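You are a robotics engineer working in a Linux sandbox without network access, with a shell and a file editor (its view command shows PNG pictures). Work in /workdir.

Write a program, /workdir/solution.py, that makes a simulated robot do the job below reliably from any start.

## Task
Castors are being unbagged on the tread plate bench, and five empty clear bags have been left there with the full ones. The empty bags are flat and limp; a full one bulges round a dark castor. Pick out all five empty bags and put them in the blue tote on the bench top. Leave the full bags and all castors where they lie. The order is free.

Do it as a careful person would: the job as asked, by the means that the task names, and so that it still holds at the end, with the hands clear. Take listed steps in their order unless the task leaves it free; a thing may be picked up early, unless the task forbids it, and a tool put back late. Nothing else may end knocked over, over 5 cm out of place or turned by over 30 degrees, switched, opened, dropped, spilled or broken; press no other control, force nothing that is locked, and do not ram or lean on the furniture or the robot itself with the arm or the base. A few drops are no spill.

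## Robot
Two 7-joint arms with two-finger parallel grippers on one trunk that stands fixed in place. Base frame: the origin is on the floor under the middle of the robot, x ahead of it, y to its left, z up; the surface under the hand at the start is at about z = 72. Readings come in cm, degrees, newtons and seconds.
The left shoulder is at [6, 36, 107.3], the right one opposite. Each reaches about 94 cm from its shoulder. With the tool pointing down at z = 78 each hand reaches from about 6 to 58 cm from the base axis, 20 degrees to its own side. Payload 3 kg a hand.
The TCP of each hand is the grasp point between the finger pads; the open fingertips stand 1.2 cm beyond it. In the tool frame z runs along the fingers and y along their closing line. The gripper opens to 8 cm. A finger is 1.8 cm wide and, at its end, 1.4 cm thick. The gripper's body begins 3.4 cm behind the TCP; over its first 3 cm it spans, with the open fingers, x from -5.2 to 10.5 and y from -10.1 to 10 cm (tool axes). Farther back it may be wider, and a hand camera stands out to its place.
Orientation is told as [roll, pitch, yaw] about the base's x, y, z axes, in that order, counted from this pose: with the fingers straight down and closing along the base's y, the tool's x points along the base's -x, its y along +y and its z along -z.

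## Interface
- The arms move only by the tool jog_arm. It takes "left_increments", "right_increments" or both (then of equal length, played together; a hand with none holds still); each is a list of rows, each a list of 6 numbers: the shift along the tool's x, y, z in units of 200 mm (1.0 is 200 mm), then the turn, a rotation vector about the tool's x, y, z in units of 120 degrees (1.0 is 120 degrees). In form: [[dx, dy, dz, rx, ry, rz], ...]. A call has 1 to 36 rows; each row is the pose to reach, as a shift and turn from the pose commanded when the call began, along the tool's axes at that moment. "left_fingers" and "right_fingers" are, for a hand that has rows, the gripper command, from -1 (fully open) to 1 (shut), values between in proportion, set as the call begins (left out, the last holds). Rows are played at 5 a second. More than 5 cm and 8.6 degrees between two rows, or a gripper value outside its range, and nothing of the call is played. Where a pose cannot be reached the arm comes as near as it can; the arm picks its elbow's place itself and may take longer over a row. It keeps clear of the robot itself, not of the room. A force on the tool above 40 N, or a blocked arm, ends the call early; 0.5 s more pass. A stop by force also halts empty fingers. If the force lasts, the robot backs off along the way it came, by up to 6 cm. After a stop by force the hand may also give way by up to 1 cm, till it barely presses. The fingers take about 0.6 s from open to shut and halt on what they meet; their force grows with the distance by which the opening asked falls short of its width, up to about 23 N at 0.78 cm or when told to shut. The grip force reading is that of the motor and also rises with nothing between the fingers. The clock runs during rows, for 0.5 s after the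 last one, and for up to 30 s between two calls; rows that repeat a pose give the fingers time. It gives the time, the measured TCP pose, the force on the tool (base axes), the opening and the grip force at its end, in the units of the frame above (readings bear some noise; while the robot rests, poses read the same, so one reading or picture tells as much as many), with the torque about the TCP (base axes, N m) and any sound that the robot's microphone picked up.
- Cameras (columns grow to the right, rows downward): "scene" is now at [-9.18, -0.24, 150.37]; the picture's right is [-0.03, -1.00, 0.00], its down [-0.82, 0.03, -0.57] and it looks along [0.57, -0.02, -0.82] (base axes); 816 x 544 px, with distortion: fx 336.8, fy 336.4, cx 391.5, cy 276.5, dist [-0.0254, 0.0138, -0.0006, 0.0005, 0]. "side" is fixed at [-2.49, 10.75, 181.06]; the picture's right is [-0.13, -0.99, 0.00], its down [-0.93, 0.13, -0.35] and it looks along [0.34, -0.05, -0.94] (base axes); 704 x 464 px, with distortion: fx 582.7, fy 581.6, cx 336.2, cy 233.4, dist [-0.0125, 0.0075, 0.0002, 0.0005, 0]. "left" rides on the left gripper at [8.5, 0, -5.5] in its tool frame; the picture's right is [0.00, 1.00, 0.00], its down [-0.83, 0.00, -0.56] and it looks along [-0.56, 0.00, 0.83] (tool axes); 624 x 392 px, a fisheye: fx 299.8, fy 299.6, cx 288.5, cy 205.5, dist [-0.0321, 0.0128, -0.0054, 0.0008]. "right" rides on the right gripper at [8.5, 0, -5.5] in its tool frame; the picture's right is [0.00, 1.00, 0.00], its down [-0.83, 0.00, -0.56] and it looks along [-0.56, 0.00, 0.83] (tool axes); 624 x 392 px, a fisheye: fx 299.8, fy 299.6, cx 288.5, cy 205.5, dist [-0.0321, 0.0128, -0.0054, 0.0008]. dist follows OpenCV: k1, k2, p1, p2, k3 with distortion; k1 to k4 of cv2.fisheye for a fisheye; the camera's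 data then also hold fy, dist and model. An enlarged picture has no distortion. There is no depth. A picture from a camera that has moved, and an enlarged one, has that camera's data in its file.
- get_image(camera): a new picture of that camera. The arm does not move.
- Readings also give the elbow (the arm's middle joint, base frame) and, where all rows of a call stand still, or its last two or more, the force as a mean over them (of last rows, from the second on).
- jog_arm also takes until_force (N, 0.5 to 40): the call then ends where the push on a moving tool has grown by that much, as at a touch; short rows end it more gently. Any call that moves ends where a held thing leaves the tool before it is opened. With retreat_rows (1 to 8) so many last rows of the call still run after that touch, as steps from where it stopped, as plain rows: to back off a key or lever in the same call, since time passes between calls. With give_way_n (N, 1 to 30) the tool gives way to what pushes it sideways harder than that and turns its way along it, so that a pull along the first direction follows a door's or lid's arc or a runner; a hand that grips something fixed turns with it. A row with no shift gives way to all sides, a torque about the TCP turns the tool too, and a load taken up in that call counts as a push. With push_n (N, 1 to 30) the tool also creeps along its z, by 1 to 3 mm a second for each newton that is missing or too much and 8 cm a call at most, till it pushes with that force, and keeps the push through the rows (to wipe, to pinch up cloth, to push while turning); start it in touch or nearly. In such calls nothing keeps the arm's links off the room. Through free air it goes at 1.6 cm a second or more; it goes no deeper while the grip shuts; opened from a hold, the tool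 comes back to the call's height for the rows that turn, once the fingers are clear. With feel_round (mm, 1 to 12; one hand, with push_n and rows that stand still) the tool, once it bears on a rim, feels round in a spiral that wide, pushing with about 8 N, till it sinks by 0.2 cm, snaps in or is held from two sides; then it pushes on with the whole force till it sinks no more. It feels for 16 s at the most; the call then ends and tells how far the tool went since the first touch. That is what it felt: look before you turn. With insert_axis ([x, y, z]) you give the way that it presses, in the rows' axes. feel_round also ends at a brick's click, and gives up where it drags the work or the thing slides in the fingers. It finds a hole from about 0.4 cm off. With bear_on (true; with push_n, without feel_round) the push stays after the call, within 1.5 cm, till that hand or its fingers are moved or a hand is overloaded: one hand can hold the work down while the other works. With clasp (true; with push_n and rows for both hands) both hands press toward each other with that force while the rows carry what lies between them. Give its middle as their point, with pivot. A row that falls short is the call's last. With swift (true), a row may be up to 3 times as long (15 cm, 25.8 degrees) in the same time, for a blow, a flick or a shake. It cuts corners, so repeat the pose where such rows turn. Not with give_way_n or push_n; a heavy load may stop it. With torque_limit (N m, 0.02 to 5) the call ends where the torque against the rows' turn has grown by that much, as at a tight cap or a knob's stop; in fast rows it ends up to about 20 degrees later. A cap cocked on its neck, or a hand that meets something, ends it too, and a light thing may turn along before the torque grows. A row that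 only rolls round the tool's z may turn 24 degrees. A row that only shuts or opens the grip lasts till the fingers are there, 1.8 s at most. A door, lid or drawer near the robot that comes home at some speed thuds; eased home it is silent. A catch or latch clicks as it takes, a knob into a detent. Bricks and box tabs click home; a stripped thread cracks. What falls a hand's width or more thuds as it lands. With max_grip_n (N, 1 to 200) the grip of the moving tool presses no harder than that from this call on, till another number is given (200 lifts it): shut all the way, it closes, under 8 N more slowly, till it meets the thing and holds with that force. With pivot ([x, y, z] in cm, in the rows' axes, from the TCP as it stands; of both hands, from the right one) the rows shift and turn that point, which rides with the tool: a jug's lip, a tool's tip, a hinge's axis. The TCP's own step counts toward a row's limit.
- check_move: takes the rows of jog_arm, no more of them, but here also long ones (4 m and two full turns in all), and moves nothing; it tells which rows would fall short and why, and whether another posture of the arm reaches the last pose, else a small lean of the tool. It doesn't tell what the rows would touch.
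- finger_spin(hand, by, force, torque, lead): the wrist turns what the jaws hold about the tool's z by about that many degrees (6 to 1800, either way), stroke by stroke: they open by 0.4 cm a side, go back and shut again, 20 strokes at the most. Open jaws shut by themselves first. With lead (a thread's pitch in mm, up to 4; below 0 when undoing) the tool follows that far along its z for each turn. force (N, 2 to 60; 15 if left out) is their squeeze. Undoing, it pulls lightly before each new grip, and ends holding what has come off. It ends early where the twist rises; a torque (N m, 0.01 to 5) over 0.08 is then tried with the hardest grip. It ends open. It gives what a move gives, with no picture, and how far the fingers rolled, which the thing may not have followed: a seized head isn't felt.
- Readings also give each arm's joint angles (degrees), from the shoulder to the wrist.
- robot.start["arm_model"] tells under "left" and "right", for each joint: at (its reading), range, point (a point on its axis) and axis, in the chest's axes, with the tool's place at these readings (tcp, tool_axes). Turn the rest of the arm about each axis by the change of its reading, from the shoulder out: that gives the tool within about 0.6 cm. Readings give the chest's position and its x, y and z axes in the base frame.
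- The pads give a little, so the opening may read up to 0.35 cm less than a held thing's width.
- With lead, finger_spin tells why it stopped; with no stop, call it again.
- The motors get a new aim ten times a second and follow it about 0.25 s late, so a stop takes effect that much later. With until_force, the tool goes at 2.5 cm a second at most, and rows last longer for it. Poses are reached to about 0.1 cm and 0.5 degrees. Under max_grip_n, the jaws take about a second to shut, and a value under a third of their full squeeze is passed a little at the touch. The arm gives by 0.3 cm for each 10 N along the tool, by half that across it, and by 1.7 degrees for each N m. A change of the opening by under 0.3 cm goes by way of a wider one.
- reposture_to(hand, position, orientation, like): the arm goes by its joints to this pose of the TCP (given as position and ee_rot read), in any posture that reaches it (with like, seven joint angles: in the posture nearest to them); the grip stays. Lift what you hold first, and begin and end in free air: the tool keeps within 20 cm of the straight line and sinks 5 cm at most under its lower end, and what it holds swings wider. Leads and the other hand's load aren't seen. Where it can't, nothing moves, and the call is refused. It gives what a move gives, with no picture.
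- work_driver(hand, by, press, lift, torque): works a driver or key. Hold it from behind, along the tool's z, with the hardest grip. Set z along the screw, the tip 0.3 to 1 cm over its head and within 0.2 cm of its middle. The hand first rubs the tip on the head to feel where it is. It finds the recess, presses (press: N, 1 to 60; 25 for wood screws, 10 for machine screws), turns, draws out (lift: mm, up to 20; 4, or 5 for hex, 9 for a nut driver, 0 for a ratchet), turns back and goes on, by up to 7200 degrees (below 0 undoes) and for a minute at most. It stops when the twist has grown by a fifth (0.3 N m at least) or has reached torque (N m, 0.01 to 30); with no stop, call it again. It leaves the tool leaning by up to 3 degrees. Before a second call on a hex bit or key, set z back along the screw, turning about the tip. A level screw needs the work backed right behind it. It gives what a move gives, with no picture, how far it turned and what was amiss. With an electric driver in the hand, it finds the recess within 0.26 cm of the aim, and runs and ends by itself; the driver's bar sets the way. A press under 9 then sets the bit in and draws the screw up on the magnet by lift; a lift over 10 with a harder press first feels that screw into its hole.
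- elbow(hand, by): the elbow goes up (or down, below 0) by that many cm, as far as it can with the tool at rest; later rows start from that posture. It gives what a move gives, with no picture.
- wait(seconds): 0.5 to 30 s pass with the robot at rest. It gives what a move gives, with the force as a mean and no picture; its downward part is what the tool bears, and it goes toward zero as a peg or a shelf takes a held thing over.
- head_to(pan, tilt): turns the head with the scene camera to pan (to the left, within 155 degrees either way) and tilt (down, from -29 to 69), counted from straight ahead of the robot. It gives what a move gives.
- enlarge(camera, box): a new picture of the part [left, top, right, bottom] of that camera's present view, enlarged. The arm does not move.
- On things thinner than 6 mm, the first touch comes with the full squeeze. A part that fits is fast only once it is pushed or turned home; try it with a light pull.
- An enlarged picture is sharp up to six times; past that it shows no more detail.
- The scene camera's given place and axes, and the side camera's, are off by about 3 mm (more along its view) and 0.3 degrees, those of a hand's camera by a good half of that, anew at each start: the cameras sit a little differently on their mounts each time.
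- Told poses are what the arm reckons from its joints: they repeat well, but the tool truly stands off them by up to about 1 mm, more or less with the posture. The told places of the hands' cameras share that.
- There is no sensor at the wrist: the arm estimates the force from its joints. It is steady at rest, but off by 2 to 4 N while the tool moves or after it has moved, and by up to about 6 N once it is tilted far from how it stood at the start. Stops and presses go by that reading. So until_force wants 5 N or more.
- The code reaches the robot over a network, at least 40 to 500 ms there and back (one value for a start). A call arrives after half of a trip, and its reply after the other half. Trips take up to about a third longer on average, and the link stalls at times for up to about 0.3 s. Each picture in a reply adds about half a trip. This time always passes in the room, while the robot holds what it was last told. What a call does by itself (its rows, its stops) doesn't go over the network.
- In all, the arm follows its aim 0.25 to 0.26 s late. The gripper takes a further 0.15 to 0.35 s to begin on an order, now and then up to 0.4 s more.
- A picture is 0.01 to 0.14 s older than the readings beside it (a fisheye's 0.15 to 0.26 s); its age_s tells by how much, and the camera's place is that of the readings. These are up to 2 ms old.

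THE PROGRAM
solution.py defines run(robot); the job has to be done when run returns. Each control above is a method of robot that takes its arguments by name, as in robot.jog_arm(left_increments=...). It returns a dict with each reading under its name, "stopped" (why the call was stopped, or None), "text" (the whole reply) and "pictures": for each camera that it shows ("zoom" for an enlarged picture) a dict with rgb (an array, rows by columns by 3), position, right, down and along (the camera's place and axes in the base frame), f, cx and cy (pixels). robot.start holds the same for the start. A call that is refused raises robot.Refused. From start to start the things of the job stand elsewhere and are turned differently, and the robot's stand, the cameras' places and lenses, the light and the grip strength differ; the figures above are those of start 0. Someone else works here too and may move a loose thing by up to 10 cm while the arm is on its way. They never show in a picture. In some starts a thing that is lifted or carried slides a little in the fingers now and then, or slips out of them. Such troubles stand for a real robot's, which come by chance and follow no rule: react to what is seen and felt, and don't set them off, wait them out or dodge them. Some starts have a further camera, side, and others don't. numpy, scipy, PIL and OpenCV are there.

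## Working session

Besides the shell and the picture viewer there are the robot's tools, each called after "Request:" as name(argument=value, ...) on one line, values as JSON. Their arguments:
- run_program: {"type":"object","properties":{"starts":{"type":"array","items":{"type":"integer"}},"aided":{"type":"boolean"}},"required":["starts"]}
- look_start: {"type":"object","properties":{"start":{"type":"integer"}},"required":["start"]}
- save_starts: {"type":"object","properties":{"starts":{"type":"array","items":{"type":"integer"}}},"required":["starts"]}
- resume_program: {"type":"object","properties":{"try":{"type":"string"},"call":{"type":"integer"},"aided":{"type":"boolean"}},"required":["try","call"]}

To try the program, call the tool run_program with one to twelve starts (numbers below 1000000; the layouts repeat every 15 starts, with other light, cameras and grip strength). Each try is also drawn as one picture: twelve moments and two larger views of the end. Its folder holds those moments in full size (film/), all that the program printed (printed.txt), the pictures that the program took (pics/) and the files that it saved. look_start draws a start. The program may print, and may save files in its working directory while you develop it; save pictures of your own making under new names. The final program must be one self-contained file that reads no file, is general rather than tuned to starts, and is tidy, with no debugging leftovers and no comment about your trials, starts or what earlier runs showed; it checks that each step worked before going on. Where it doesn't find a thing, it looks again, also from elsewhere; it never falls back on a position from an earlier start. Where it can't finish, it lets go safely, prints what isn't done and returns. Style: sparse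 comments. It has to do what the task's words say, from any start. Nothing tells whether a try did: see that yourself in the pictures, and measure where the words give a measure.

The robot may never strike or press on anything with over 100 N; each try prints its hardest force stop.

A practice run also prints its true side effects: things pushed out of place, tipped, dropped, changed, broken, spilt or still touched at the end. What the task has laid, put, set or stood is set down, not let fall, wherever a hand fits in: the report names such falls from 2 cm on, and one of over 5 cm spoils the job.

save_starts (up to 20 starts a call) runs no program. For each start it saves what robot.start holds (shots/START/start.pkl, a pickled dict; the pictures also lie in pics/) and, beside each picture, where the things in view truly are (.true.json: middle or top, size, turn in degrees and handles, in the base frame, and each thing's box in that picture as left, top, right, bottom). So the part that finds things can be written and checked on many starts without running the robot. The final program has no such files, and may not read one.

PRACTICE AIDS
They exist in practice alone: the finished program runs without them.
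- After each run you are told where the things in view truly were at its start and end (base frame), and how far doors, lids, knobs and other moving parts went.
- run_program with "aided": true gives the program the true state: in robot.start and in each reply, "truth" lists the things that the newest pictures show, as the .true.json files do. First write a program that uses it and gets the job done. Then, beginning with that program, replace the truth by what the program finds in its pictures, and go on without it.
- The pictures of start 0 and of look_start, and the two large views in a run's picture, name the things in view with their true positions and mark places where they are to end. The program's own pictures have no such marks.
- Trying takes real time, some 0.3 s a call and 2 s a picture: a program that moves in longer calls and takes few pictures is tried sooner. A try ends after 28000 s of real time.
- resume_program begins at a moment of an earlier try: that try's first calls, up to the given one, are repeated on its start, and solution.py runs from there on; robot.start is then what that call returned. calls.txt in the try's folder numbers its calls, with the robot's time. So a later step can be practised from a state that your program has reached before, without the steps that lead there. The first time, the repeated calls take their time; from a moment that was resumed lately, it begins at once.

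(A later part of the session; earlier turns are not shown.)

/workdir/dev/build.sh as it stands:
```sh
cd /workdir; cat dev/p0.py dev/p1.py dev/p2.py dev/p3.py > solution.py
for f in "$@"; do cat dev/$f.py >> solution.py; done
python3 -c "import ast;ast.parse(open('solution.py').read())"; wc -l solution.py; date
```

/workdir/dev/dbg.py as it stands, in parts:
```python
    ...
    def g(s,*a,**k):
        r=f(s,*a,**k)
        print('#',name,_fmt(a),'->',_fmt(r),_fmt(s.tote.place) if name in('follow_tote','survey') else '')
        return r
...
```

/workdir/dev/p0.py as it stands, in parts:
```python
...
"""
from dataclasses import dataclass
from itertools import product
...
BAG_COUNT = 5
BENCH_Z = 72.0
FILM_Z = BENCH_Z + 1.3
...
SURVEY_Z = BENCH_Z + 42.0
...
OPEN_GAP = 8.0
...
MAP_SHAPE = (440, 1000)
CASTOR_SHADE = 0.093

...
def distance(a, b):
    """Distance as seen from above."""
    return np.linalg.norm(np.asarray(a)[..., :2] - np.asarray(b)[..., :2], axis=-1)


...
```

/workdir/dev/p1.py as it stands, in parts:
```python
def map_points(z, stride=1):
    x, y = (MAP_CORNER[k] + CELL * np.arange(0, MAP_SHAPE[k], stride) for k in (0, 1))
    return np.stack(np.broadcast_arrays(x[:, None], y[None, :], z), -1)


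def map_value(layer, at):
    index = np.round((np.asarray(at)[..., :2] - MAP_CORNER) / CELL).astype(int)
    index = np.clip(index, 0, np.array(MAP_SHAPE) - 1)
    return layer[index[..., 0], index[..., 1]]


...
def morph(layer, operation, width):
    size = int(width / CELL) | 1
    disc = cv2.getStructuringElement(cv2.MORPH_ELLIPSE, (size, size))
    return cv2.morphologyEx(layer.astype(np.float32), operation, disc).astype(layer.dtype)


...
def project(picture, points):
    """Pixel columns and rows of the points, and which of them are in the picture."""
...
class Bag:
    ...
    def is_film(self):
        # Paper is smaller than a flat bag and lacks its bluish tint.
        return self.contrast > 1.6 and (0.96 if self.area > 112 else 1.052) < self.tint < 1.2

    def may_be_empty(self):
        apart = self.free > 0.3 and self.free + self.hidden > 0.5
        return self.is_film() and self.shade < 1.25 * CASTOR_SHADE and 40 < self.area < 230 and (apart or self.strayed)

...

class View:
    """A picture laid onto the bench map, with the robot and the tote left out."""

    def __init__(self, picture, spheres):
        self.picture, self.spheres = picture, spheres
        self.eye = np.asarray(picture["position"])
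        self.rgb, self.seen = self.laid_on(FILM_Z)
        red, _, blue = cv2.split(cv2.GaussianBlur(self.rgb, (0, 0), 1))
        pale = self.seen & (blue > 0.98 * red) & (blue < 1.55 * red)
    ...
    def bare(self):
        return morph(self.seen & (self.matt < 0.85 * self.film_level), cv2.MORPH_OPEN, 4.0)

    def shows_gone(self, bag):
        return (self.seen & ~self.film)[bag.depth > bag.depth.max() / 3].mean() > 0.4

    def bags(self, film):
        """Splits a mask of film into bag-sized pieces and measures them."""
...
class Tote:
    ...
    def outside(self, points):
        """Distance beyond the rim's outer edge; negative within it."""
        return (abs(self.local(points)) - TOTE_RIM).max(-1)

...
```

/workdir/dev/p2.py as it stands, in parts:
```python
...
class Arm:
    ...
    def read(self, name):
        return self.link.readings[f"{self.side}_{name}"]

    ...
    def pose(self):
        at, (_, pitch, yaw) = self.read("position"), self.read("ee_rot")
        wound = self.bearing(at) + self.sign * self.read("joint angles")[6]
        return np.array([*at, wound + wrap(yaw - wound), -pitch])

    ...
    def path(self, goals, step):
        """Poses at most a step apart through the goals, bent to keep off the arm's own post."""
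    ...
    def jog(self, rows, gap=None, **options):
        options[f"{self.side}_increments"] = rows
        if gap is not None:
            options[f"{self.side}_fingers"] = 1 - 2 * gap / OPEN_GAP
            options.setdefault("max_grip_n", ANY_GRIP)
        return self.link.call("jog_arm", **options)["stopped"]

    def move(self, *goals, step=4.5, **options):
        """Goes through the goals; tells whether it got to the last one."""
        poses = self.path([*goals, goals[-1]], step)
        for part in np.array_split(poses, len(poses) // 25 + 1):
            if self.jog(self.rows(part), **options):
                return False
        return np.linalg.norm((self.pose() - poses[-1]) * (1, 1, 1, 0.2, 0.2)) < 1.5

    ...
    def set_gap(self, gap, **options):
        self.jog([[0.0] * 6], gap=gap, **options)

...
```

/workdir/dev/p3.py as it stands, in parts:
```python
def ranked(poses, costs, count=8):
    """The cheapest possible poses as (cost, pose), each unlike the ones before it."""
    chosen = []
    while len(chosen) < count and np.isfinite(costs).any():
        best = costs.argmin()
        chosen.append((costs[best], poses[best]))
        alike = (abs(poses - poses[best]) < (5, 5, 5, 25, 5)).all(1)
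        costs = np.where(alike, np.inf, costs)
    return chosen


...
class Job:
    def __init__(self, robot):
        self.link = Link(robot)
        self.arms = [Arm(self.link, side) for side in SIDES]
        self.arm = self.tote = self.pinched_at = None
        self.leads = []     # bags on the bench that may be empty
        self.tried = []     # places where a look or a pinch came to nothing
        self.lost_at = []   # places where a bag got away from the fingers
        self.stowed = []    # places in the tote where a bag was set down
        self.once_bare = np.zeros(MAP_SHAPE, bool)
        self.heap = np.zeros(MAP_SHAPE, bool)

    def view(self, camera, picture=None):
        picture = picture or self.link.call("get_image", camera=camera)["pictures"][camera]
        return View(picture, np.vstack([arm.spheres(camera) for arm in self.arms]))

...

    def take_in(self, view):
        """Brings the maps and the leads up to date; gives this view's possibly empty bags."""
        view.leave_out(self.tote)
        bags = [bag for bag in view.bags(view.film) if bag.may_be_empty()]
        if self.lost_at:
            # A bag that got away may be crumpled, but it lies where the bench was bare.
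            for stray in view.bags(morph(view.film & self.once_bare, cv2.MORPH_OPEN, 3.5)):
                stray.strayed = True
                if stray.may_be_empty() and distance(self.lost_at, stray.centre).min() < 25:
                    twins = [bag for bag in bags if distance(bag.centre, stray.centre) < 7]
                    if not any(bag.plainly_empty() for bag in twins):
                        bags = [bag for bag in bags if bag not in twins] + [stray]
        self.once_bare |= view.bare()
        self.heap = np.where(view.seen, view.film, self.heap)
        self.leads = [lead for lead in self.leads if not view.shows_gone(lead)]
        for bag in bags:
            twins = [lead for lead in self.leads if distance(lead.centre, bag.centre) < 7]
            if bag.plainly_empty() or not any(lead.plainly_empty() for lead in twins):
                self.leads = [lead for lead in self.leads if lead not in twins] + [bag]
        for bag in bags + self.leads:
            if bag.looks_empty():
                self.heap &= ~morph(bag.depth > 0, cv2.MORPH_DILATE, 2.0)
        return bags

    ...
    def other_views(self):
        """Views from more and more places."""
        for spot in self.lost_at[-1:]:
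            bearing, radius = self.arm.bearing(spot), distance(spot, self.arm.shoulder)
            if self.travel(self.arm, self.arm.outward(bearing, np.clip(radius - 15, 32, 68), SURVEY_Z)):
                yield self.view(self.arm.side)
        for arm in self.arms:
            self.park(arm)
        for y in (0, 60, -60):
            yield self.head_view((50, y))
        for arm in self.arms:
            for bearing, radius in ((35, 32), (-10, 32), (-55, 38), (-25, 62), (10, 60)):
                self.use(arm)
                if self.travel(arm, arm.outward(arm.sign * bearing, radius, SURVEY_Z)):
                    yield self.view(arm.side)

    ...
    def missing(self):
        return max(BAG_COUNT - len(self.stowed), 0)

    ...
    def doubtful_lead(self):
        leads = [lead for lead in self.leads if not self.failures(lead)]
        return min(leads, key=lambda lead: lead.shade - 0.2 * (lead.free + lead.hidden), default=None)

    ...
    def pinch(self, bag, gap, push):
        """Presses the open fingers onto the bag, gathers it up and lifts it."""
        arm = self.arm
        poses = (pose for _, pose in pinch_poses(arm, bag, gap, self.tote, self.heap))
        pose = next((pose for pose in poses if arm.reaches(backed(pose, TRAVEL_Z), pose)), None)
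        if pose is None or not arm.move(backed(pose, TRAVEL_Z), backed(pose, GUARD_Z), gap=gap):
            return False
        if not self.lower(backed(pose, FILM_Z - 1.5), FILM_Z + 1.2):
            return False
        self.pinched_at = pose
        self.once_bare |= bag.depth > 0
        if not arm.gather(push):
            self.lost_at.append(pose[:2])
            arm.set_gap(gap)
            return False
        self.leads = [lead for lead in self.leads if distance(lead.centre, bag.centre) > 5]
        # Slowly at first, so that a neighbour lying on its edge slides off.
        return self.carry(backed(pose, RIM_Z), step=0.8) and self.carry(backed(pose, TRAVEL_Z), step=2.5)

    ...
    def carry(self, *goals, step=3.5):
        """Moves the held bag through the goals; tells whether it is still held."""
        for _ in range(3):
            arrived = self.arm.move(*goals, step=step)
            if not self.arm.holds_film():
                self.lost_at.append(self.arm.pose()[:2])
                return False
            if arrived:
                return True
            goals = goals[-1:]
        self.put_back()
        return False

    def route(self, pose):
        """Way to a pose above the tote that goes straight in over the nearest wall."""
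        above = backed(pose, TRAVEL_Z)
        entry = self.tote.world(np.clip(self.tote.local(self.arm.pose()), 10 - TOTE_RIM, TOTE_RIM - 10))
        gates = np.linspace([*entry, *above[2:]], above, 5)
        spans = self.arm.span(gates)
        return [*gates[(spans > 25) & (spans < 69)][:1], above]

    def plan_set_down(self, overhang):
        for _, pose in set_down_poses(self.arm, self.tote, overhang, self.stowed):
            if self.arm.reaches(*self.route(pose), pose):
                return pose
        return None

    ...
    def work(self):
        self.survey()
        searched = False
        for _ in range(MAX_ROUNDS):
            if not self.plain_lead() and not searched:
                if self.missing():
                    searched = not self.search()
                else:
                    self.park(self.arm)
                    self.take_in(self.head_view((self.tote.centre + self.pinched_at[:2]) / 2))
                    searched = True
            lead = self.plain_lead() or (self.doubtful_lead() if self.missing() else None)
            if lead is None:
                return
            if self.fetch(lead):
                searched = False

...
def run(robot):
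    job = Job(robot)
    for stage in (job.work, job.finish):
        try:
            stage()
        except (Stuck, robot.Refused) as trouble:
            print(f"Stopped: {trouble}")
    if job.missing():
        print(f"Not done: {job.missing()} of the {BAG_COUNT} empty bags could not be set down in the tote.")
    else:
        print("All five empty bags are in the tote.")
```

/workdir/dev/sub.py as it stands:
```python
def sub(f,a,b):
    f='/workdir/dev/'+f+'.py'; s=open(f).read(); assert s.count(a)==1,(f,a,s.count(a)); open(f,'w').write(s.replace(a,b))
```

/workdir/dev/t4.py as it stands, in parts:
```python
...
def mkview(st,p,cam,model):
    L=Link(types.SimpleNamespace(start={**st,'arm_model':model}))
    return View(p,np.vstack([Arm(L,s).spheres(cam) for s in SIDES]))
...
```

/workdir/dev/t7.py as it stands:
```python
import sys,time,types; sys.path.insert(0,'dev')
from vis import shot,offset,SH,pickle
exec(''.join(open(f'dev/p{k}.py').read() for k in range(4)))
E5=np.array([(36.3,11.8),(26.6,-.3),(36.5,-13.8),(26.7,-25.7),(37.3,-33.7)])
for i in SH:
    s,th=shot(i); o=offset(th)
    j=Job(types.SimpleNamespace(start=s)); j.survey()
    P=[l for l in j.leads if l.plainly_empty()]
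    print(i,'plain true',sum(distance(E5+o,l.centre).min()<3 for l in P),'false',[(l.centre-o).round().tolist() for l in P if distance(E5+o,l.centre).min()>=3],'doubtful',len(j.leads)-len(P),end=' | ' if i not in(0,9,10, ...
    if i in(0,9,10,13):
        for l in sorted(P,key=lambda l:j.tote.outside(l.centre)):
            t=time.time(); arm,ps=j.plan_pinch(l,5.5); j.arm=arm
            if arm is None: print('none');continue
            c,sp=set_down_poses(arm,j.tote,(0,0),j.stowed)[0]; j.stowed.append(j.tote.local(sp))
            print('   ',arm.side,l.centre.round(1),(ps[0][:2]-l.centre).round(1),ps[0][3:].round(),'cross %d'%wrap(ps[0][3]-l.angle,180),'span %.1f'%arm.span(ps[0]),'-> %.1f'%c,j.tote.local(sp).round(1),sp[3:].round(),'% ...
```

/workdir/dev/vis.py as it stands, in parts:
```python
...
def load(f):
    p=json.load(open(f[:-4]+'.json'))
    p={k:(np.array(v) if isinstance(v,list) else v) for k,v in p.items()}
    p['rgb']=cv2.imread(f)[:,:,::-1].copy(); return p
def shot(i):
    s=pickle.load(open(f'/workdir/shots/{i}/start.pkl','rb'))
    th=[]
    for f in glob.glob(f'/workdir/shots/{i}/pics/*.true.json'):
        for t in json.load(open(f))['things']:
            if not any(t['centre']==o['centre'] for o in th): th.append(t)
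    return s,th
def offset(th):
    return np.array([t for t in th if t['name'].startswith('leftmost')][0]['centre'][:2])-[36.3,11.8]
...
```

Request:
run_program(starts=[3,11,18,26], aided=true)

```text
start 3: the program ran to its end; ended at 47 s after 45 calls; force stops 0; side effects: none; picture: runs/013_start3/film.png
truly, at the start (base frame, cm): leftmost empty polythene bag of the heap middle [36.3, 41.8, 73.0]; blue tote middle [48.7, 68.0, 78.0], turned -90.0 degrees; empty polythene bag middle [26.6, 29.7, 72.9]; empty polythene bag middle [36.5, 16.2, 73.0]; empty polythene bag middle [26.7, 4.3, 72.9]; frontmost empty polythene bag of the heap middle [37.3, -3.7, 73.1]; full polythene bag middle [52.1, 11.1, 74.0]; front-row full polythene bag second from the right middle [52.3, -0.6, 74.0]; castor fork middle [51.4, -0.8, 74.0], turned to -2.6 degrees (shut 0.0, open 360.0); castor out of the front-row bag second from the ri middle [53.3, -0.2, 74.5], turned -89.0 degrees; castor wheel middle [49.6, -1.7, 73.6], turned to -0.4 degrees (shut 0.0, open 360.0); castor wheel middle [52.6, 10.1, 73.6], turned to -0.0 degrees (shut 0.0, open 360.0); castor fork middle [54.5, 10.8, 74.0], turned to -2.2 degrees (shut 0.0, open 360.0); bagged castor middle [56.5, 11.2, 74.5], turned -95.0 degrees; castor wheel middle [52.1, 21.6, 73.6], turned to -0.0 degrees (shut 0.0, open 360.0); full polythene bag middle [51.4, 23.9, 74.0]
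truly, at the end (base frame, cm): leftmost empty polythene bag of the heap middle [36.3, 41.8, 73.0]; blue tote middle [48.7, 68.0, 78.0], turned -90.0 degrees; empty polythene bag middle [26.6, 29.7, 72.9]; empty polythene bag middle [36.5, 16.2, 73.0]; empty polythene bag middle [26.7, 4.3, 72.9]; frontmost empty polythene bag of the heap middle [37.3, -3.7, 73.1]; bagged castor middle [64.8, 44.2, 74.5], turned 92.0 degrees; full polythene bag middle [66.1, 44.6, 74.2]; castor fork middle [66.7, 44.7, 74.0], turned to -1.9 degrees (shut 0.0, open 360.0); castor wheel middle [68.6, 45.7, 73.6], turned to -0.1 degrees (shut 0.0, open 360.0); bagged castor middle [67.4, 32.9, 74.5], turned -89.0 degrees; full polythene bag middle [66.1, 32.5, 73.9]; castor fork middle [65.5, 32.4, 74.0], turned to -2.9 degrees (shut 0.0, open 360.0); castor wheel middle [79.1, 44.0, 73.6], turned to -0.0 degrees (shut 0.0, open 360.0); castor wheel middle [63.6, 31.5, 73.6], turned to -0.4 degrees (shut 0.0, open 360.0); front left full polythene bag of the heap middle [53.1, 38.3, 74.1]
truly, parts that move: castor fork turns from 0 (shut) to 360 (open) degrees: -2.6 at the start, -2.6 to -2.6 on the way, -2.6 at the end; castor wheel turns from 0 (shut) to 360 (open) degrees: -0.4 at the start, -0.4 to -0.4 on the way, -0.4 at the end; castor wheel turns from 0 (shut) to 360 (open) degrees: -0 at the start, -0 to -0 on the way, -0 at the end; castor fork turns from 0 (shut) to 360 (open) degrees: -2.2 at the start, -2.2 to -2.2 on the way, -2.2 at the end; castor wheel turns from 0 (shut) to 360 (open) degrees: -0 at the start, -0 to -0 on the way, -0 at the end; castor fork turns from 0 (shut) to 360 (open) degrees: -1.2 at the start, -1.2 to -1.2 on the way, -1.2 at the end; castor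 fork turns from 0 (shut) to 360 (open) degrees: -1.5 at the start, -1.5 to -1.5 on the way, -1.5 at the end; castor wheel turns from 0 (shut) to 360 (open) degrees: -0.1 at the start, -0.1 to -0.1 on the way, -0.1 at the end

start 11: the program ran to its end; ended at 33 s after 41 calls; force stops 0; side effects: none; picture: runs/013_start11/film.png
truly, at the start (base frame, cm): leftmost empty polythene bag of the heap middle [36.3, 11.8, 73.0]; blue tote middle [40.0, 41.8, 78.0], turned -90.0 degrees; empty polythene bag middle [26.6, -0.3, 72.9]; empty polythene bag middle [36.5, -13.8, 73.0]; empty polythene bag middle [26.7, -25.7, 72.9]; frontmost empty polythene bag of the heap middle [37.3, -33.7, 73.1]; bagged castor middle [56.5, -18.8, 74.5], turned -95.0 degrees; castor out of the front-row bag second from the ri middle [53.3, -30.2, 74.5], turned -89.0 degrees; full polythene bag middle [66.4, -21.0, 73.8]; castor wheel middle [67.0, -22.1, 73.6], turned to -0.2 degrees (shut 0.0, open 360.0); castor fork middle [54.5, -19.2, 74.0], turned to -2.2 degrees (shut 0.0, open 360.0); castor fork middle [68.9, -21.4, 74.0], turned to -3.0 degrees (shut 0.0, open 360.0); second-row full polythene bag second from the righ middle [66.2, -32.3, 73.7]; front-row full polythene bag second from the right middle [52.3, -30.6, 74.0]; full polythene bag middle [52.1, -18.9, 74.0]; bagged castor middle [70.9, -21.1, 74.5], turned -96.0 degrees
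truly, at the end (base frame, cm): leftmost empty polythene bag of the heap middle [36.3, 11.8, 73.0]; blue tote middle [40.0, 41.8, 78.0], turned -90.0 degrees; empty polythene bag middle [26.6, -0.3, 72.9]; empty polythene bag middle [36.5, -13.8, 73.0]; empty polythene bag middle [26.7, -25.7, 72.9]; frontmost empty polythene bag of the heap middle [37.3, -33.7, 73.1]; bagged castor middle [64.8, 14.2, 74.5], turned 92.0 degrees; full polythene bag middle [66.1, 14.6, 74.2]; castor fork middle [66.7, 14.7, 74.0], turned to -1.9 degrees (shut 0.0, open 360.0); castor wheel middle [68.6, 15.7, 73.6], turned to -0.1 degrees (shut 0.0, open 360.0); bagged castor middle [67.4, 2.9, 74.5], turned -89.0 degrees; full polythene bag middle [66.1, 2.5, 73.9]; castor fork middle [65.4, 2.4, 74.0], turned to -2.9 degrees (shut 0.0, open 360.0); castor wheel middle [79.1, 14.0, 73.6], turned to -0.0 degrees (shut 0.0, open 360.0); castor wheel middle [63.6, 1.5, 73.6], turned to -0.4 degrees (shut 0.0, open 360.0); front left full polythene bag of the heap middle [53.1, 8.3, 74.1]
truly, parts that move: castor wheel turns from 0 (shut) to 360 (open) degrees: -0.2 at the start, -0.4 to -0 on the way, -0.4 at the end; castor fork turns from 0 (shut) to 360 (open) degrees: -2.2 at the start, -2.2 to -2.2 on the way, -2.2 at the end; castor fork turns from 0 (shut) to 360 (open) degrees: -3 at the start, -3 to -3 on the way, -3 at the end; castor wheel turns from 0 (shut) to 360 (open) degrees: -0.1 at the start, -0.1 to -0.1 on the way, -0.1 at the end; castor fork turns from 0 (shut) to 360 (open) degrees: -1.6 at the start, -1.6 to -1.6 on the way, -1.6 at the end; castor fork turns from 0 (shut) to 360 (open) degrees: -1.9 at the start, -1.9 to -1.9 on the way, -1.9 at the end;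 castor wheel turns from 0 (shut) to 360 (open) degrees: -0.1 at the start, -0.1 to -0.1 on the way, -0.1 at the end; castor fork turns from 0 (shut) to 360 (open) degrees: -2.9 at the start, -2.9 to -2.9 on the way, -2.9 at the end

start 18: the program ran to its end; ended at 43 s after 45 calls; force stops 0; side effects: none; picture: runs/013_start18/film.png
truly, at the start (base frame, cm): leftmost empty polythene bag of the heap middle [36.3, 41.8, 73.0]; blue tote middle [48.7, 68.0, 78.0], turned -90.0 degrees; empty polythene bag middle [26.6, 29.7, 72.9]; empty polythene bag middle [36.5, 16.2, 73.0]; empty polythene bag middle [26.7, 4.4, 72.9]; frontmost empty polythene bag of the heap middle [37.3, -3.7, 73.1]; second-row full polythene bag second from the righ middle [66.2, -2.3, 73.7]; castor out of the second-row bag second from the r middle [70.7, -2.1, 74.5], turned -93.0 degrees; castor fork middle [68.8, -2.5, 74.0], turned to -2.1 degrees (shut 0.0, open 360.0); castor out of the front-row bag second from the ri middle [53.3, -0.2, 74.5], turned -89.0 degrees; castor wheel middle [66.9, -3.3, 73.6], turned to -0.3 degrees (shut 0.0, open 360.0); full polythene bag middle [66.4, 9.0, 73.8]; castor fork middle [68.9, 8.6, 74.0], turned to -3.0 degrees (shut 0.0, open 360.0); castor wheel middle [67.0, 7.9, 73.6], turned to -0.2 degrees (shut 0.0, open 360.0); bagged castor middle [70.9, 8.9, 74.5], turned -96.0 degrees; bagged castor middle [56.5, 11.2, 74.5], turned -95.0 degrees
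truly, at the end (base frame, cm): leftmost empty polythene bag of the heap middle [36.3, 41.8, 73.0]; blue tote middle [48.7, 68.0, 78.0], turned -90.0 degrees; empty polythene bag middle [26.6, 29.7, 72.9]; empty polythene bag middle [36.5, 16.2, 73.0]; empty polythene bag middle [26.7, 4.4, 72.9]; frontmost empty polythene bag of the heap middle [37.3, -3.7, 73.1]; bagged castor middle [64.8, 44.2, 74.5], turned 92.0 degrees; full polythene bag middle [66.1, 44.6, 74.2]; castor fork middle [66.7, 44.7, 74.0], turned to -1.9 degrees (shut 0.0, open 360.0); castor wheel middle [68.6, 45.7, 73.6], turned to -0.1 degrees (shut 0.0, open 360.0); bagged castor middle [67.4, 32.9, 74.5], turned -89.0 degrees; full polythene bag middle [66.1, 32.5, 73.9]; castor fork middle [65.4, 32.4, 74.0], turned to -2.9 degrees (shut 0.0, open 360.0); castor wheel middle [79.1, 44.0, 73.6], turned to -0.0 degrees (shut 0.0, open 360.0); castor wheel middle [63.6, 31.5, 73.6], turned to -0.4 degrees (shut 0.0, open 360.0); front left full polythene bag of the heap middle [53.0, 38.3, 74.1]
truly, parts that move: castor fork turns from 0 (shut) to 360 (open) degrees: -2.1 at the start, -2.1 to -2.1 on the way, -2.1 at the end; castor wheel turns from 0 (shut) to 360 (open) degrees: -0.3 at the start, -0.3 to -0.3 on the way, -0.3 at the end; castor fork turns from 0 (shut) to 360 (open) degrees: -3 at the start, -3 to -3 on the way, -3 at the end; castor wheel turns from 0 (shut) to 360 (open) degrees: -0.2 at the start, -0.2 to -0.2 on the way, -0.2 at the end; castor wheel turns from 0 (shut) to 360 (open) degrees: -0.1 at the start, -0.1 to -0.1 on the way, -0.1 at the end; castor fork turns from 0 (shut) to 360 (open) degrees: -1.6 at the start, -1.6 to -1.6 on the way, -1.6 at the end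; castor fork turns from 0 (shut) to 360 (open) degrees: -1.2 at the start, -1.2 to -1.2 on the way, -1.2 at the end; castor wheel turns from 0 (shut) to 360 (open) degrees: -0 at the start, -0 to -0 on the way, -0 at the end

start 26: the program ran to its end; ended at 34 s after 41 calls; force stops 0; side effects: none; picture: runs/013_start26/film.png
truly, at the start (base frame, cm): leftmost empty polythene bag of the heap middle [36.3, 11.8, 73.0]; blue tote middle [40.0, 41.8, 78.0], turned -90.0 degrees; empty polythene bag middle [26.6, -0.3, 72.9]; empty polythene bag middle [36.5, -13.8, 73.0]; empty polythene bag middle [26.7, -25.7, 72.9]; frontmost empty polythene bag of the heap middle [37.3, -33.7, 73.1]; bagged castor middle [56.5, -18.8, 74.5], turned -95.0 degrees; full polythene bag middle [52.1, -18.9, 74.0]; castor fork middle [54.5, -19.2, 74.0], turned to -2.2 degrees (shut 0.0, open 360.0); castor wheel middle [52.6, -19.9, 73.6], turned to -0.0 degrees (shut 0.0, open 360.0); castor out of the front-row bag second from the ri middle [53.3, -30.2, 74.5], turned -89.0 degrees; front-row full polythene bag second from the right middle [52.3, -30.6, 74.0]; castor fork middle [51.4, -30.8, 74.0], turned to -2.6 degrees (shut 0.0, open 360.0); bagged castor middle [64.8, 14.2, 74.5], turned 92.0 degrees; bagged castor middle [59.9, -8.8, 74.5], turned 80.0 degrees; full polythene bag middle [66.1, 14.6, 74.2]
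truly, at the end (base frame, cm): leftmost empty polythene bag of the heap middle [36.3, 11.8, 73.0]; blue tote middle [40.0, 41.8, 78.0], turned -90.0 degrees; empty polythene bag middle [26.6, -0.3, 72.9]; empty polythene bag middle [36.5, -13.8, 73.0]; empty polythene bag middle [26.7, -25.7, 72.9]; frontmost empty polythene bag of the heap middle [37.3, -33.7, 73.1]; bagged castor middle [64.8, 14.2, 74.5], turned 92.0 degrees; full polythene bag middle [66.1, 14.6, 74.2]; castor fork middle [66.7, 14.7, 74.0], turned to -1.9 degrees (shut 0.0, open 360.0); castor wheel middle [68.6, 15.7, 73.6], turned to -0.1 degrees (shut 0.0, open 360.0); bagged castor middle [67.4, 2.9, 74.5], turned -89.0 degrees; full polythene bag middle [66.1, 2.5, 73.9]; castor fork middle [65.4, 2.4, 74.0], turned to -2.9 degrees (shut 0.0, open 360.0); castor wheel middle [79.1, 14.0, 73.6], turned to -0.0 degrees (shut 0.0, open 360.0); castor wheel middle [63.6, 1.5, 73.6], turned to -0.4 degrees (shut 0.0, open 360.0); front left full polythene bag of the heap middle [53.1, 8.3, 74.1]
truly, parts that move: castor fork turns from 0 (shut) to 360 (open) degrees: -2.2 at the start, -2.2 to -2.2 on the way, -2.2 at the end; castor wheel turns from 0 (shut) to 360 (open) degrees: -0 at the start, -0.4 to -0 on the way, -0.4 at the end; castor fork turns from 0 (shut) to 360 (open) degrees: -2.6 at the start, -2.6 to -2.6 on the way, -2.6 at the end; castor fork turns from 0 (shut) to 360 (open) degrees: -1.9 at the start, -1.9 to -1.9 on the way, -1.9 at the end; castor wheel turns from 0 (shut) to 360 (open) degrees: -0.1 at the start, -0.1 to -0.1 on the way, -0.1 at the end; castor wheel turns from 0 (shut) to 360 (open) degrees: -0.1 at the start, -0.1 to -0.1 on the way, -0.1 at the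 end; castor fork turns from 0 (shut) to 360 (open) degrees: -1.6 at the start, -1.6 to -1.6 on the way, -1.6 at the end; castor fork turns from 0 (shut) to 360 (open) degrees: -1.2 at the start, -1.2 to -1.2 on the way, -1.2 at the end
```

```bash
cd /workdir && cat > dev/t11.py <<'E'
import sys; sys.path.insert(0,'dev')
from t4 import *
import glob
def texture(view,points):
    u,v,_=project(view.picture,points)
    red=cv2.remap(view.picture['rgb'][...,0].astype('f4'),u.astype('f4'),v.astype('f4'),cv2.INTER_LINEAR)
    fine=cv2.GaussianBlur(red,(0,0),.7)-cv2.GaussianBlur(red,(0,0),3)
    return fine/np.sqrt(cv2.GaussianBlur(fine**2,(0,0),4)+1)
def height(a,b,bag):
    box=ndimage.find_objects((bag.depth>0).astype(int))[0]
    pts=map_points(FILM_Z)[box]; own=texture(a,pts); Z=np.arange(BENCH_Z-2,BENCH_Z+8,.25)
    m=[cv2.GaussianBlur(own*texture(b,a.eye+(pts-a.eye)*(z-a.eye[2])/(FILM_Z-a.eye[2])),(0,0),4) for z in Z]
    h=Z[np.argmax(m,0)]-BENCH_Z
    return h[bag.depth[box]>min(1.5,bag.depth.max()/2)],h*(bag.depth[box]>0)
for d in sorted(glob.glob('runs/013_*')):
    n=int(d.split('start')[1]); s,th=shot(n); o=offset(th); L=pickle.load(open(d+'/log.pkl','rb')); print(n)
    for x,y in zip(L[::2],L[1::2]):
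        a,b=[mkview(st,{**p,'rgb':cv2.imdecode(p['rgb'],1)},c,s['arm_model']) for k,c,p,st in(x,y)]
        at=y[3][y[1]+'_position']; bag=min(a.bags(a.film),key=lambda g:distance(g.centre,at))
        h,_=height(a,b,bag); q=bag.centre-o
        print('  %s(%d,%d) s%.3f'%('E' if q[0]<42 else 'F',*q,bag.shade),*np.percentile(h,[20,50,80]).round(1),end=';')
    print()
E
python3 dev/t11.py
```

```text
11
  E(35,12) s0.037 -0.2 0.5 0.8;  E(26,0) s0.030 1.0 1.5 2.2;  E(36,-13) s0.038 1.0 1.2 1.8;  E(26,-25) s0.036 0.5 0.8 1.0;  E(37,-33) s0.044 1.2 2.0 2.8;  F(50,-19) s0.113 1.8 2.2 3.2;  F(51,-5) s0.144 1.2 3.2 4.8;  F(53,8) s0.143 1.8 2.5 3.0;  F(66,2) s0.148 2.8 3.5 4.5;  F(66,14) s0.181 1.5 2.2 3.2;
18
  E(36,-13) s0.041 0.8 1.2 1.5;  E(26,-25) s0.047 0.2 0.5 1.0;  E(37,-33) s0.039 1.2 1.8 2.5;  F(49,-30) s0.132 2.0 3.0 3.5;  F(59,-31) s0.100 1.2 1.5 4.0;  F(60,-20) s0.033 2.2 2.5 3.5;  F(51,-18) s0.141 1.8 2.8 3.2;  F(51,-5) s0.118 2.5 2.8 4.0;  F(53,12) s0.067 1.5 2.0 3.2;  F(65,2) s0.159 2.2 3.2 4.5;  F(67,15) s0.197 2.5 2.8 4.5;
26
  E(36,11) s0.026 1.2 1.8 1.8;  E(26,0) s0.020 1.0 1.8 2.0;  E(36,-13) s0.038 1.0 1.2 1.8;  E(26,-25) s0.042 1.0 1.5 2.0;  E(37,-33) s0.056 1.0 1.5 2.2;  F(50,-19) s0.141 1.5 2.0 3.0;  F(51,-6) s0.130 2.8 3.8 4.8;  F(53,8) s0.138 2.2 3.0 3.5;  F(66,1) s0.153 3.0 3.8 4.2;  F(66,14) s0.180 1.8 2.5 3.2;
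3
  E(36,-13) s0.029 0.8 1.0 1.0;  E(26,-25) s0.048 0.5 0.8 1.0;  E(37,-33) s0.042 0.0 0.8 1.5;  F(50,-30) s0.127 1.5 2.5 3.8;  F(58,-31) s0.100 1.0 1.2 3.2;  F(61,-20) s0.048 1.2 2.0 3.0;  F(51,-18) s0.142 1.8 2.2 2.8;  F(52,-5) s0.123 1.8 2.5 3.5;  F(53,6) s0.117 2.0 2.5 3.0;  F(66,2) s0.155 2.5 3.5 4.8;  F(67,15) s0.195 1.8 2.2 4.2;
```

```bash
cd /workdir && python3 dev/t10.py runs/013_* runs/006_*; python3 - <<'E'
import pickle,numpy as np,itertools
R=pickle.load(open('/workdir/dev/rec3.pkl','rb'))+pickle.load(open('/workdir/dev/rec2.pkl','rb'))
out=[]
for n,G in itertools.groupby(R,key=lambda r:r[0]):
    H=[]
    for r in G:
        b=r[6]
        if b['area']>90 and b['hidden']<.35: H.append((r[4],b['shade']))
        if b['area']>90 and b['hidden']<.35 and b['free']>.5 and r[3] in 'EF':
            S=[s for q,s in H if np.hypot(*(q-r[4]))<4]
            out.append((r[3],r[5]<36,n,r[1],r[4].round().tolist(),int(b['area']),round(b['free'],2),round(float(b['shade']),3),round(float(np.mean(S)),3),len(S)))
for near in(True,False):
  for k in 'EF':
    S=[o for o in out if o[:2]==(k,near)]
    print(k,near,len(S),'own',np.percentile([o[7] for o in S],[0,1,99,100]).round(3),'mean',np.percentile([o[8] for o in S],[0,1,99,100]).round(3))
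print(*[o[2:] for o in sorted([o for o in out if o[:2]==('F',True)],key=lambda o:o[8])[:6]],sep='\n')
print('far F, free>.78');print(*[o[2:] for o in sorted([o for o in out if o[:2]==('F',False) and o[6]>.78],key=lambda o:o[7])[:14:2]],sep='\n')
E
```

```text
E True 325 own [0.006 0.013 0.073 0.135] mean [0.014 0.017 0.072 0.075]
F True 262 own [0.062 0.095 0.262 0.28 ] mean [0.077 0.121 0.251 0.253]
E False 735 own [0.013 0.017 0.099 0.149] mean [0.013 0.019 0.088 0.103]
F False 4548 own [0.032 0.072 0.326 0.365] mean [0.064 0.098 0.294 0.334]
(3, 15, [63.0, -32.0], 168, np.float64(0.55), 0.135, 0.077, 6)
(3, 19, [59.0, -31.0], 164, np.float64(0.51), 0.1, 0.086, 7)
(18, 29, [51.0, -32.0], 135, np.float64(0.58), 0.098, 0.121, 9)
(3, 29, [50.0, -32.0], 105, np.float64(0.56), 0.093, 0.121, 11)
(3, 27, [50.0, -32.0], 102, np.float64(0.51), 0.116, 0.123, 9)
(3, 25, [51.0, -31.0], 112, np.float64(0.51), 0.113, 0.125, 9)
far F, free>.78
(0, 24, [60.0, -29.0], 143, np.float64(0.83), 0.048, 0.089, 4)
(11, 361, [66.0, 3.0], 135, np.float64(0.82), 0.073, 0.144, 99)
(11, 258, [66.0, 3.0], 134, np.float64(0.81), 0.074, 0.148, 63)
(11, 224, [66.0, 3.0], 133, np.float64(0.81), 0.076, 0.151, 51)
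(0, 127, [66.0, 3.0], 131, np.float64(0.82), 0.099, 0.16, 24)
(11, 0, [66.0, 2.0], 128, np.float64(0.79), 0.11, 0.141, 2)
(11, 0, [66.0, 2.0], 128, np.float64(0.79), 0.11, 0.141, 2)
```

```bash
cd /workdir; awk '/TESTDROP 8/{f=1} f' runs/012_start0/printed.txt | grep "^# take_in\|^# follow\|^# search\|^# carry.*False\|^# stow" | head -16 | sed 's/ ang-\?[0-9]*//g' | cut -c1-260
```

```text
# carry [[41.4, 34.9, 95.0, 90.0, 0.0], [51.1, 41.7, 95.0, 90.0, 0.0]] -> False 
# stow [Bag(26.2,-26.0 a133 s0.039 t1.08 f0.96 h0.02 P)] -> False 
# take_in [V] -> [] 
# take_in [V] -> [Bag(36.7,-33.7 a125 s0.058 t1.08 f0.92 h0.00 P), Bag(71.8,-47.8 a72 s0.093 t1.06 f0.46 h0.37)] 
# follow_tote [[V, V]] -> True [48.4, 37.7, 0.0]
# stow [Bag(36.7,-33.7 a125 s0.058 t1.08 f0.92 h0.00 P)] -> True 
# take_in [V] -> [Bag(36.3,12.5 a78 s0.101 t1.07 f0.77 h0.23)] 
# take_in [V] -> [Bag(82.9,14.8 a109 s0.065 t1.07 f0.75 h0.00), Bag(35.7,14.3 a82 s0.070 t1.08 f1.00 h0.00)] 
# take_in [V] -> [Bag(82.5,15.0 a106 s0.086 t1.07 f0.75 h0.00), Bag(35.5,14.5 a82 s0.066 t1.08 f1.00 h0.00)] 
# take_in [V] -> [Bag(83.9,14.9 a103 s0.091 t1.08 f0.76 h0.00), Bag(35.9,14.3 a81 s0.053 t1.08 f0.88 h0.12)] 
# take_in [V] -> [] 
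# take_in [V] -> [Bag(35.8,13.7 a88 s0.075 t1.07 f0.81 h0.19)] 
# take_in [V] -> [Bag(83.5,15.0 a99 s0.082 t1.07 f0.72 h0.00), Bag(53.5,10.9 a85 s0.058 t1.07 f0.61 h0.00), Bag(35.5,14.2 a83 s0.071 t1.08 f1.00 h0.00)] 
# take_in [V] -> [Bag(78.9,0.6 a130 s0.099 t1.05 f0.73 h0.00)] 
# take_in [V] -> [] 
# take_in [V] -> [] 
```

```bash
cd /workdir && python3 - <<'E'
import sys; sys.path.insert(0,'dev')
from sub import sub
s=open('dev/p1.py').read()
a=s.index('    def may_be_empty(self):'); b=s.index('class View:')
s=s[:a]+'''    def is_whole(self):
        return self.area > 90 and self.hidden < 0.35

    def may_be_empty(self):
        apart = self.free > 0.3 and self.free + self.hidden > 0.55
        crumpled = self.strayed and self.area < 105 and self.free + self.hidden > 0.75
        return (self.is_film() and 40 < self.area < 230 and (apart or self.strayed)
                and self.shade < (2 if crumpled else 1.2) * CASTOR_SHADE)

    def likely_empty(self):
        return self.may_be_empty() and self.shade < 0.65 * CASTOR_SHADE and self.free + self.hidden > 0.88

    def looks_empty(self):
        flat = self.is_whole() and self.shade < CASTOR_SHADE and self.free > 0.58
        return self.may_be_empty() and (flat or self.strayed)

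    def plainly_empty(self):
        return self.looks_empty() and (self.strayed or (self.area > 105 and self.free > 0.78))


'''+s[b:]
open('dev/p1.py','w').write(s)
sub('p0','CASTOR_SHADE = 0.093','CASTOR_SHADE = 0.095')
sub('p3','''        bags = [bag for bag in view.bags(view.film) if bag.may_be_empty()]
        if self.lost_at:
            # A bag that got away may be crumpled, but it lies where the bench was bare.
            for stray in view.bags(morph(view.film & self.once_bare, cv2.MORPH_OPEN, 3.5)):
                stray.strayed = True
                if stray.may_be_empty() and distance(self.lost_at, stray.centre).min() < 25:
                    twins = [bag for bag in bags if distance(bag.centre, stray.centre) < 7]
                    if not any(bag.plainly_empty() for bag in twins):
                        bags = [bag for bag in bags if bag not in twins] + [stray]
        self.once_bare |= view.bare()
        self.heap = np.where(view.seen, view.film, self.heap)
        self.leads = [lead for lead in self.leads if not view.shows_gone(lead)]
        for bag in bags:
            twins = [lead for lead in self.leads if distance(lead.centre, bag.centre) < 7]
            if bag.plainly_empty() or not any(lead.plainly_empty() for lead in twins):
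                self.leads = [lead for lead in self.leads if lead not in twins] + [bag]
''','''        bare = view.bare()
        self.sightings = [sighting for sighting in self.sightings if not map_value(bare, sighting)]
        bags = merged(self.strays(view), self.candidates(view))
        self.leads = merged([lead for lead in self.leads if not view.shows_gone(lead)], bags)
        self.once_bare |= bare
        self.heap = np.where(view.seen, view.film, self.heap)
''')
sub('p3','''    def take_in(self, view):''','''    def candidates(self, view):
        bags = view.bags(view.film)
        self.sightings += [(*bag.centre, bag.shade) for bag in bags if bag.is_whole()]
        for bag in bags:
            # A castor that is faint from here may have shown better from elsewhere.
            shades = [sighting[2] for sighting in self.sightings if distance(sighting, bag.centre) < 4]
            bag.shade = (bag.shade + np.mean(shades or [bag.shade])) / 2
        return [bag for bag in bags if bag.may_be_empty()]

    def strays(self, view):
        """A bag that got away may be crumpled, but it lies where the bench was bare."""
        if not (self.lost_at and self.missing()):
            return []
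        pieces = view.bags(morph(view.film & self.once_bare, cv2.MORPH_OPEN, 3.5))
        bags = [replace(bag, strayed=True) for bag in pieces if distance(self.lost_at, bag.centre).min() < 25]
        return [bag for bag in bags if bag.may_be_empty()]

    def take_in(self, view):''')
sub('p3','''def ranked(poses''','''def merged(bags, newer):
    """Both lists in one; of two bags at one place the newer stays, unless the older is the surer."""
    for bag in newer:
        twins = [other for other in bags if distance(other.centre, bag.centre) < 7]
        if bag.plainly_empty() or not any(other.plainly_empty() for other in twins):
            bags = [other for other in bags if other not in twins] + [bag]
    return bags


def ranked(poses''')
sub('p0','import dataclass','import dataclass, replace')
sub('p3','''        self.tried = []     #''','''        self.sightings = [] # place and shade of each whole bag in each view
        self.tried = []     #''')
s=open('dev/p3.py').read()
import re
s=re.sub(r'(        self\.\w+ = \[\]) +#',lambda m:m.group(1).ljust(29)+'#',s)
open('dev/p3.py','w').write(s)
sub('p3','''        self.once_bare = np.zeros''','''        self.lost_over_tote = 0
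        self.once_bare = np.zeros''')
sub('p3','self.once_bare |= bag.depth > 0','self.once_bare |= morph(bag.depth > 0, cv2.MORPH_DILATE, 4.0)')
sub('p3','''                self.lost_at.append(self.arm.pose()[:2])
                return False
            if arrived''','''                self.lost_at.append(self.arm.pose()[:2])
                self.lost_over_tote += int(self.tote.outside(self.lost_at[-1]) < 0)
                return False
            if arrived''')
sub('p3','(self.doubtful_lead() if self.missing() else None)','(self.doubtful_lead() if self.missing() > self.lost_over_tote else None)')
sub('p3','''    if job.missing():
        print(f"Not done: {job.missing()} of the {BAG_COUNT} empty bags could not be set down in the tote.")
''','''    if job.missing() > job.lost_over_tote:
        print(f"Not done: {job.missing()} of the {BAG_COUNT} empty bags could not be set down in the tote.")
    elif job.missing():
        print(f"No empty bag is left on the bench, but {job.missing()} slipped out over the tote instead of being set down.")
''')
sub('p3','''np.clip(radius - 15, 32, 68), SURVEY_Z)):''','''np.clip(radius - 15, 32, 68), SURVEY_Z), gap=OPEN_GAP):''')
E
sh dev/build.sh x2 dbg; python3 dev/t7.py 2>&1 | grep -v "^   " | grep -o "true . false \[[^d]*\|.*Error.*" | sort | uniq -c; sed -n '/^class Job/,/def view/p' dev/p3.py
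```

```text
922 solution.py
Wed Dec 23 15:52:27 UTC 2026
      1 true 1 false [] 
      2 true 3 false [] 
     12 true 4 false [] 
     20 true 5 false [] 
class Job:
    def __init__(self, robot):
        self.link = Link(robot)
        self.arms = [Arm(self.link, side) for side in SIDES]
        self.arm = self.tote = self.pinched_at = None
        self.leads = []      # bags on the bench that may be empty
        self.sightings = []  # place and shade of each whole bag in each view
        self.tried = []      # places where a look or a pinch came to nothing
        self.lost_at = []    # places where a bag got away from the fingers
        self.stowed = []     # places in the tote where a bag was set down
        self.lost_over_tote = 0
        self.once_bare = np.zeros(MAP_SHAPE, bool)
        self.heap = np.zeros(MAP_SHAPE, bool)

    def view(self, camera, picture=None):
```

```bash
cd /workdir && cat > dev/x2.py <<'E'

_stow=Job.stow; _fetch=Job.fetch; _D=[0,0]
_PLAN={38:(-1.2,8),80:(2.5,30),-2:(3,12),23:None,91:None}
def fetch(self,lead):
    if not hasattr(self,'outs'): self.outs=_PLAN[min(_PLAN,key=lambda k:abs(k-self.tote.centre[1]))]
    if self.outs is None:
        self.tote=Tote(self.tote.place+[(0,10,0),(7,-7,15),(-10,0,-10),(0,-10,0),(7,7,-20)][_D[1]%5]); _D[1]+=1
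        print('TESTSHIFT',self.tote.place)
    return _fetch(self,lead)
def stow(self,bag):
    _D[0]+=1
    if self.outs and _D[0] in(1,4):
        want=self.outs[_D[0]//4]
        pose=self.plan_set_down((0,0)); P=self.arm.path(self.route(pose),.2)
        p=P[np.argmax(self.tote.outside(P)<want)]
        self.arm.move(p); self.arm.set_gap(3); self.arm.jog([[0]*6]*3); self.arm.set_gap(0)
        print('TESTDROP',want,p.round(1),self.arm.read('finger_gap'))
    return _stow(self,bag)
Job.stow=stow; Job.fetch=fetch
E
sh dev/build.sh x2 dbg; ls runs | tail -3
```

```text
925 solution.py
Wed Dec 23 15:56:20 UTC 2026
013_start18
013_start26
013_start3
```

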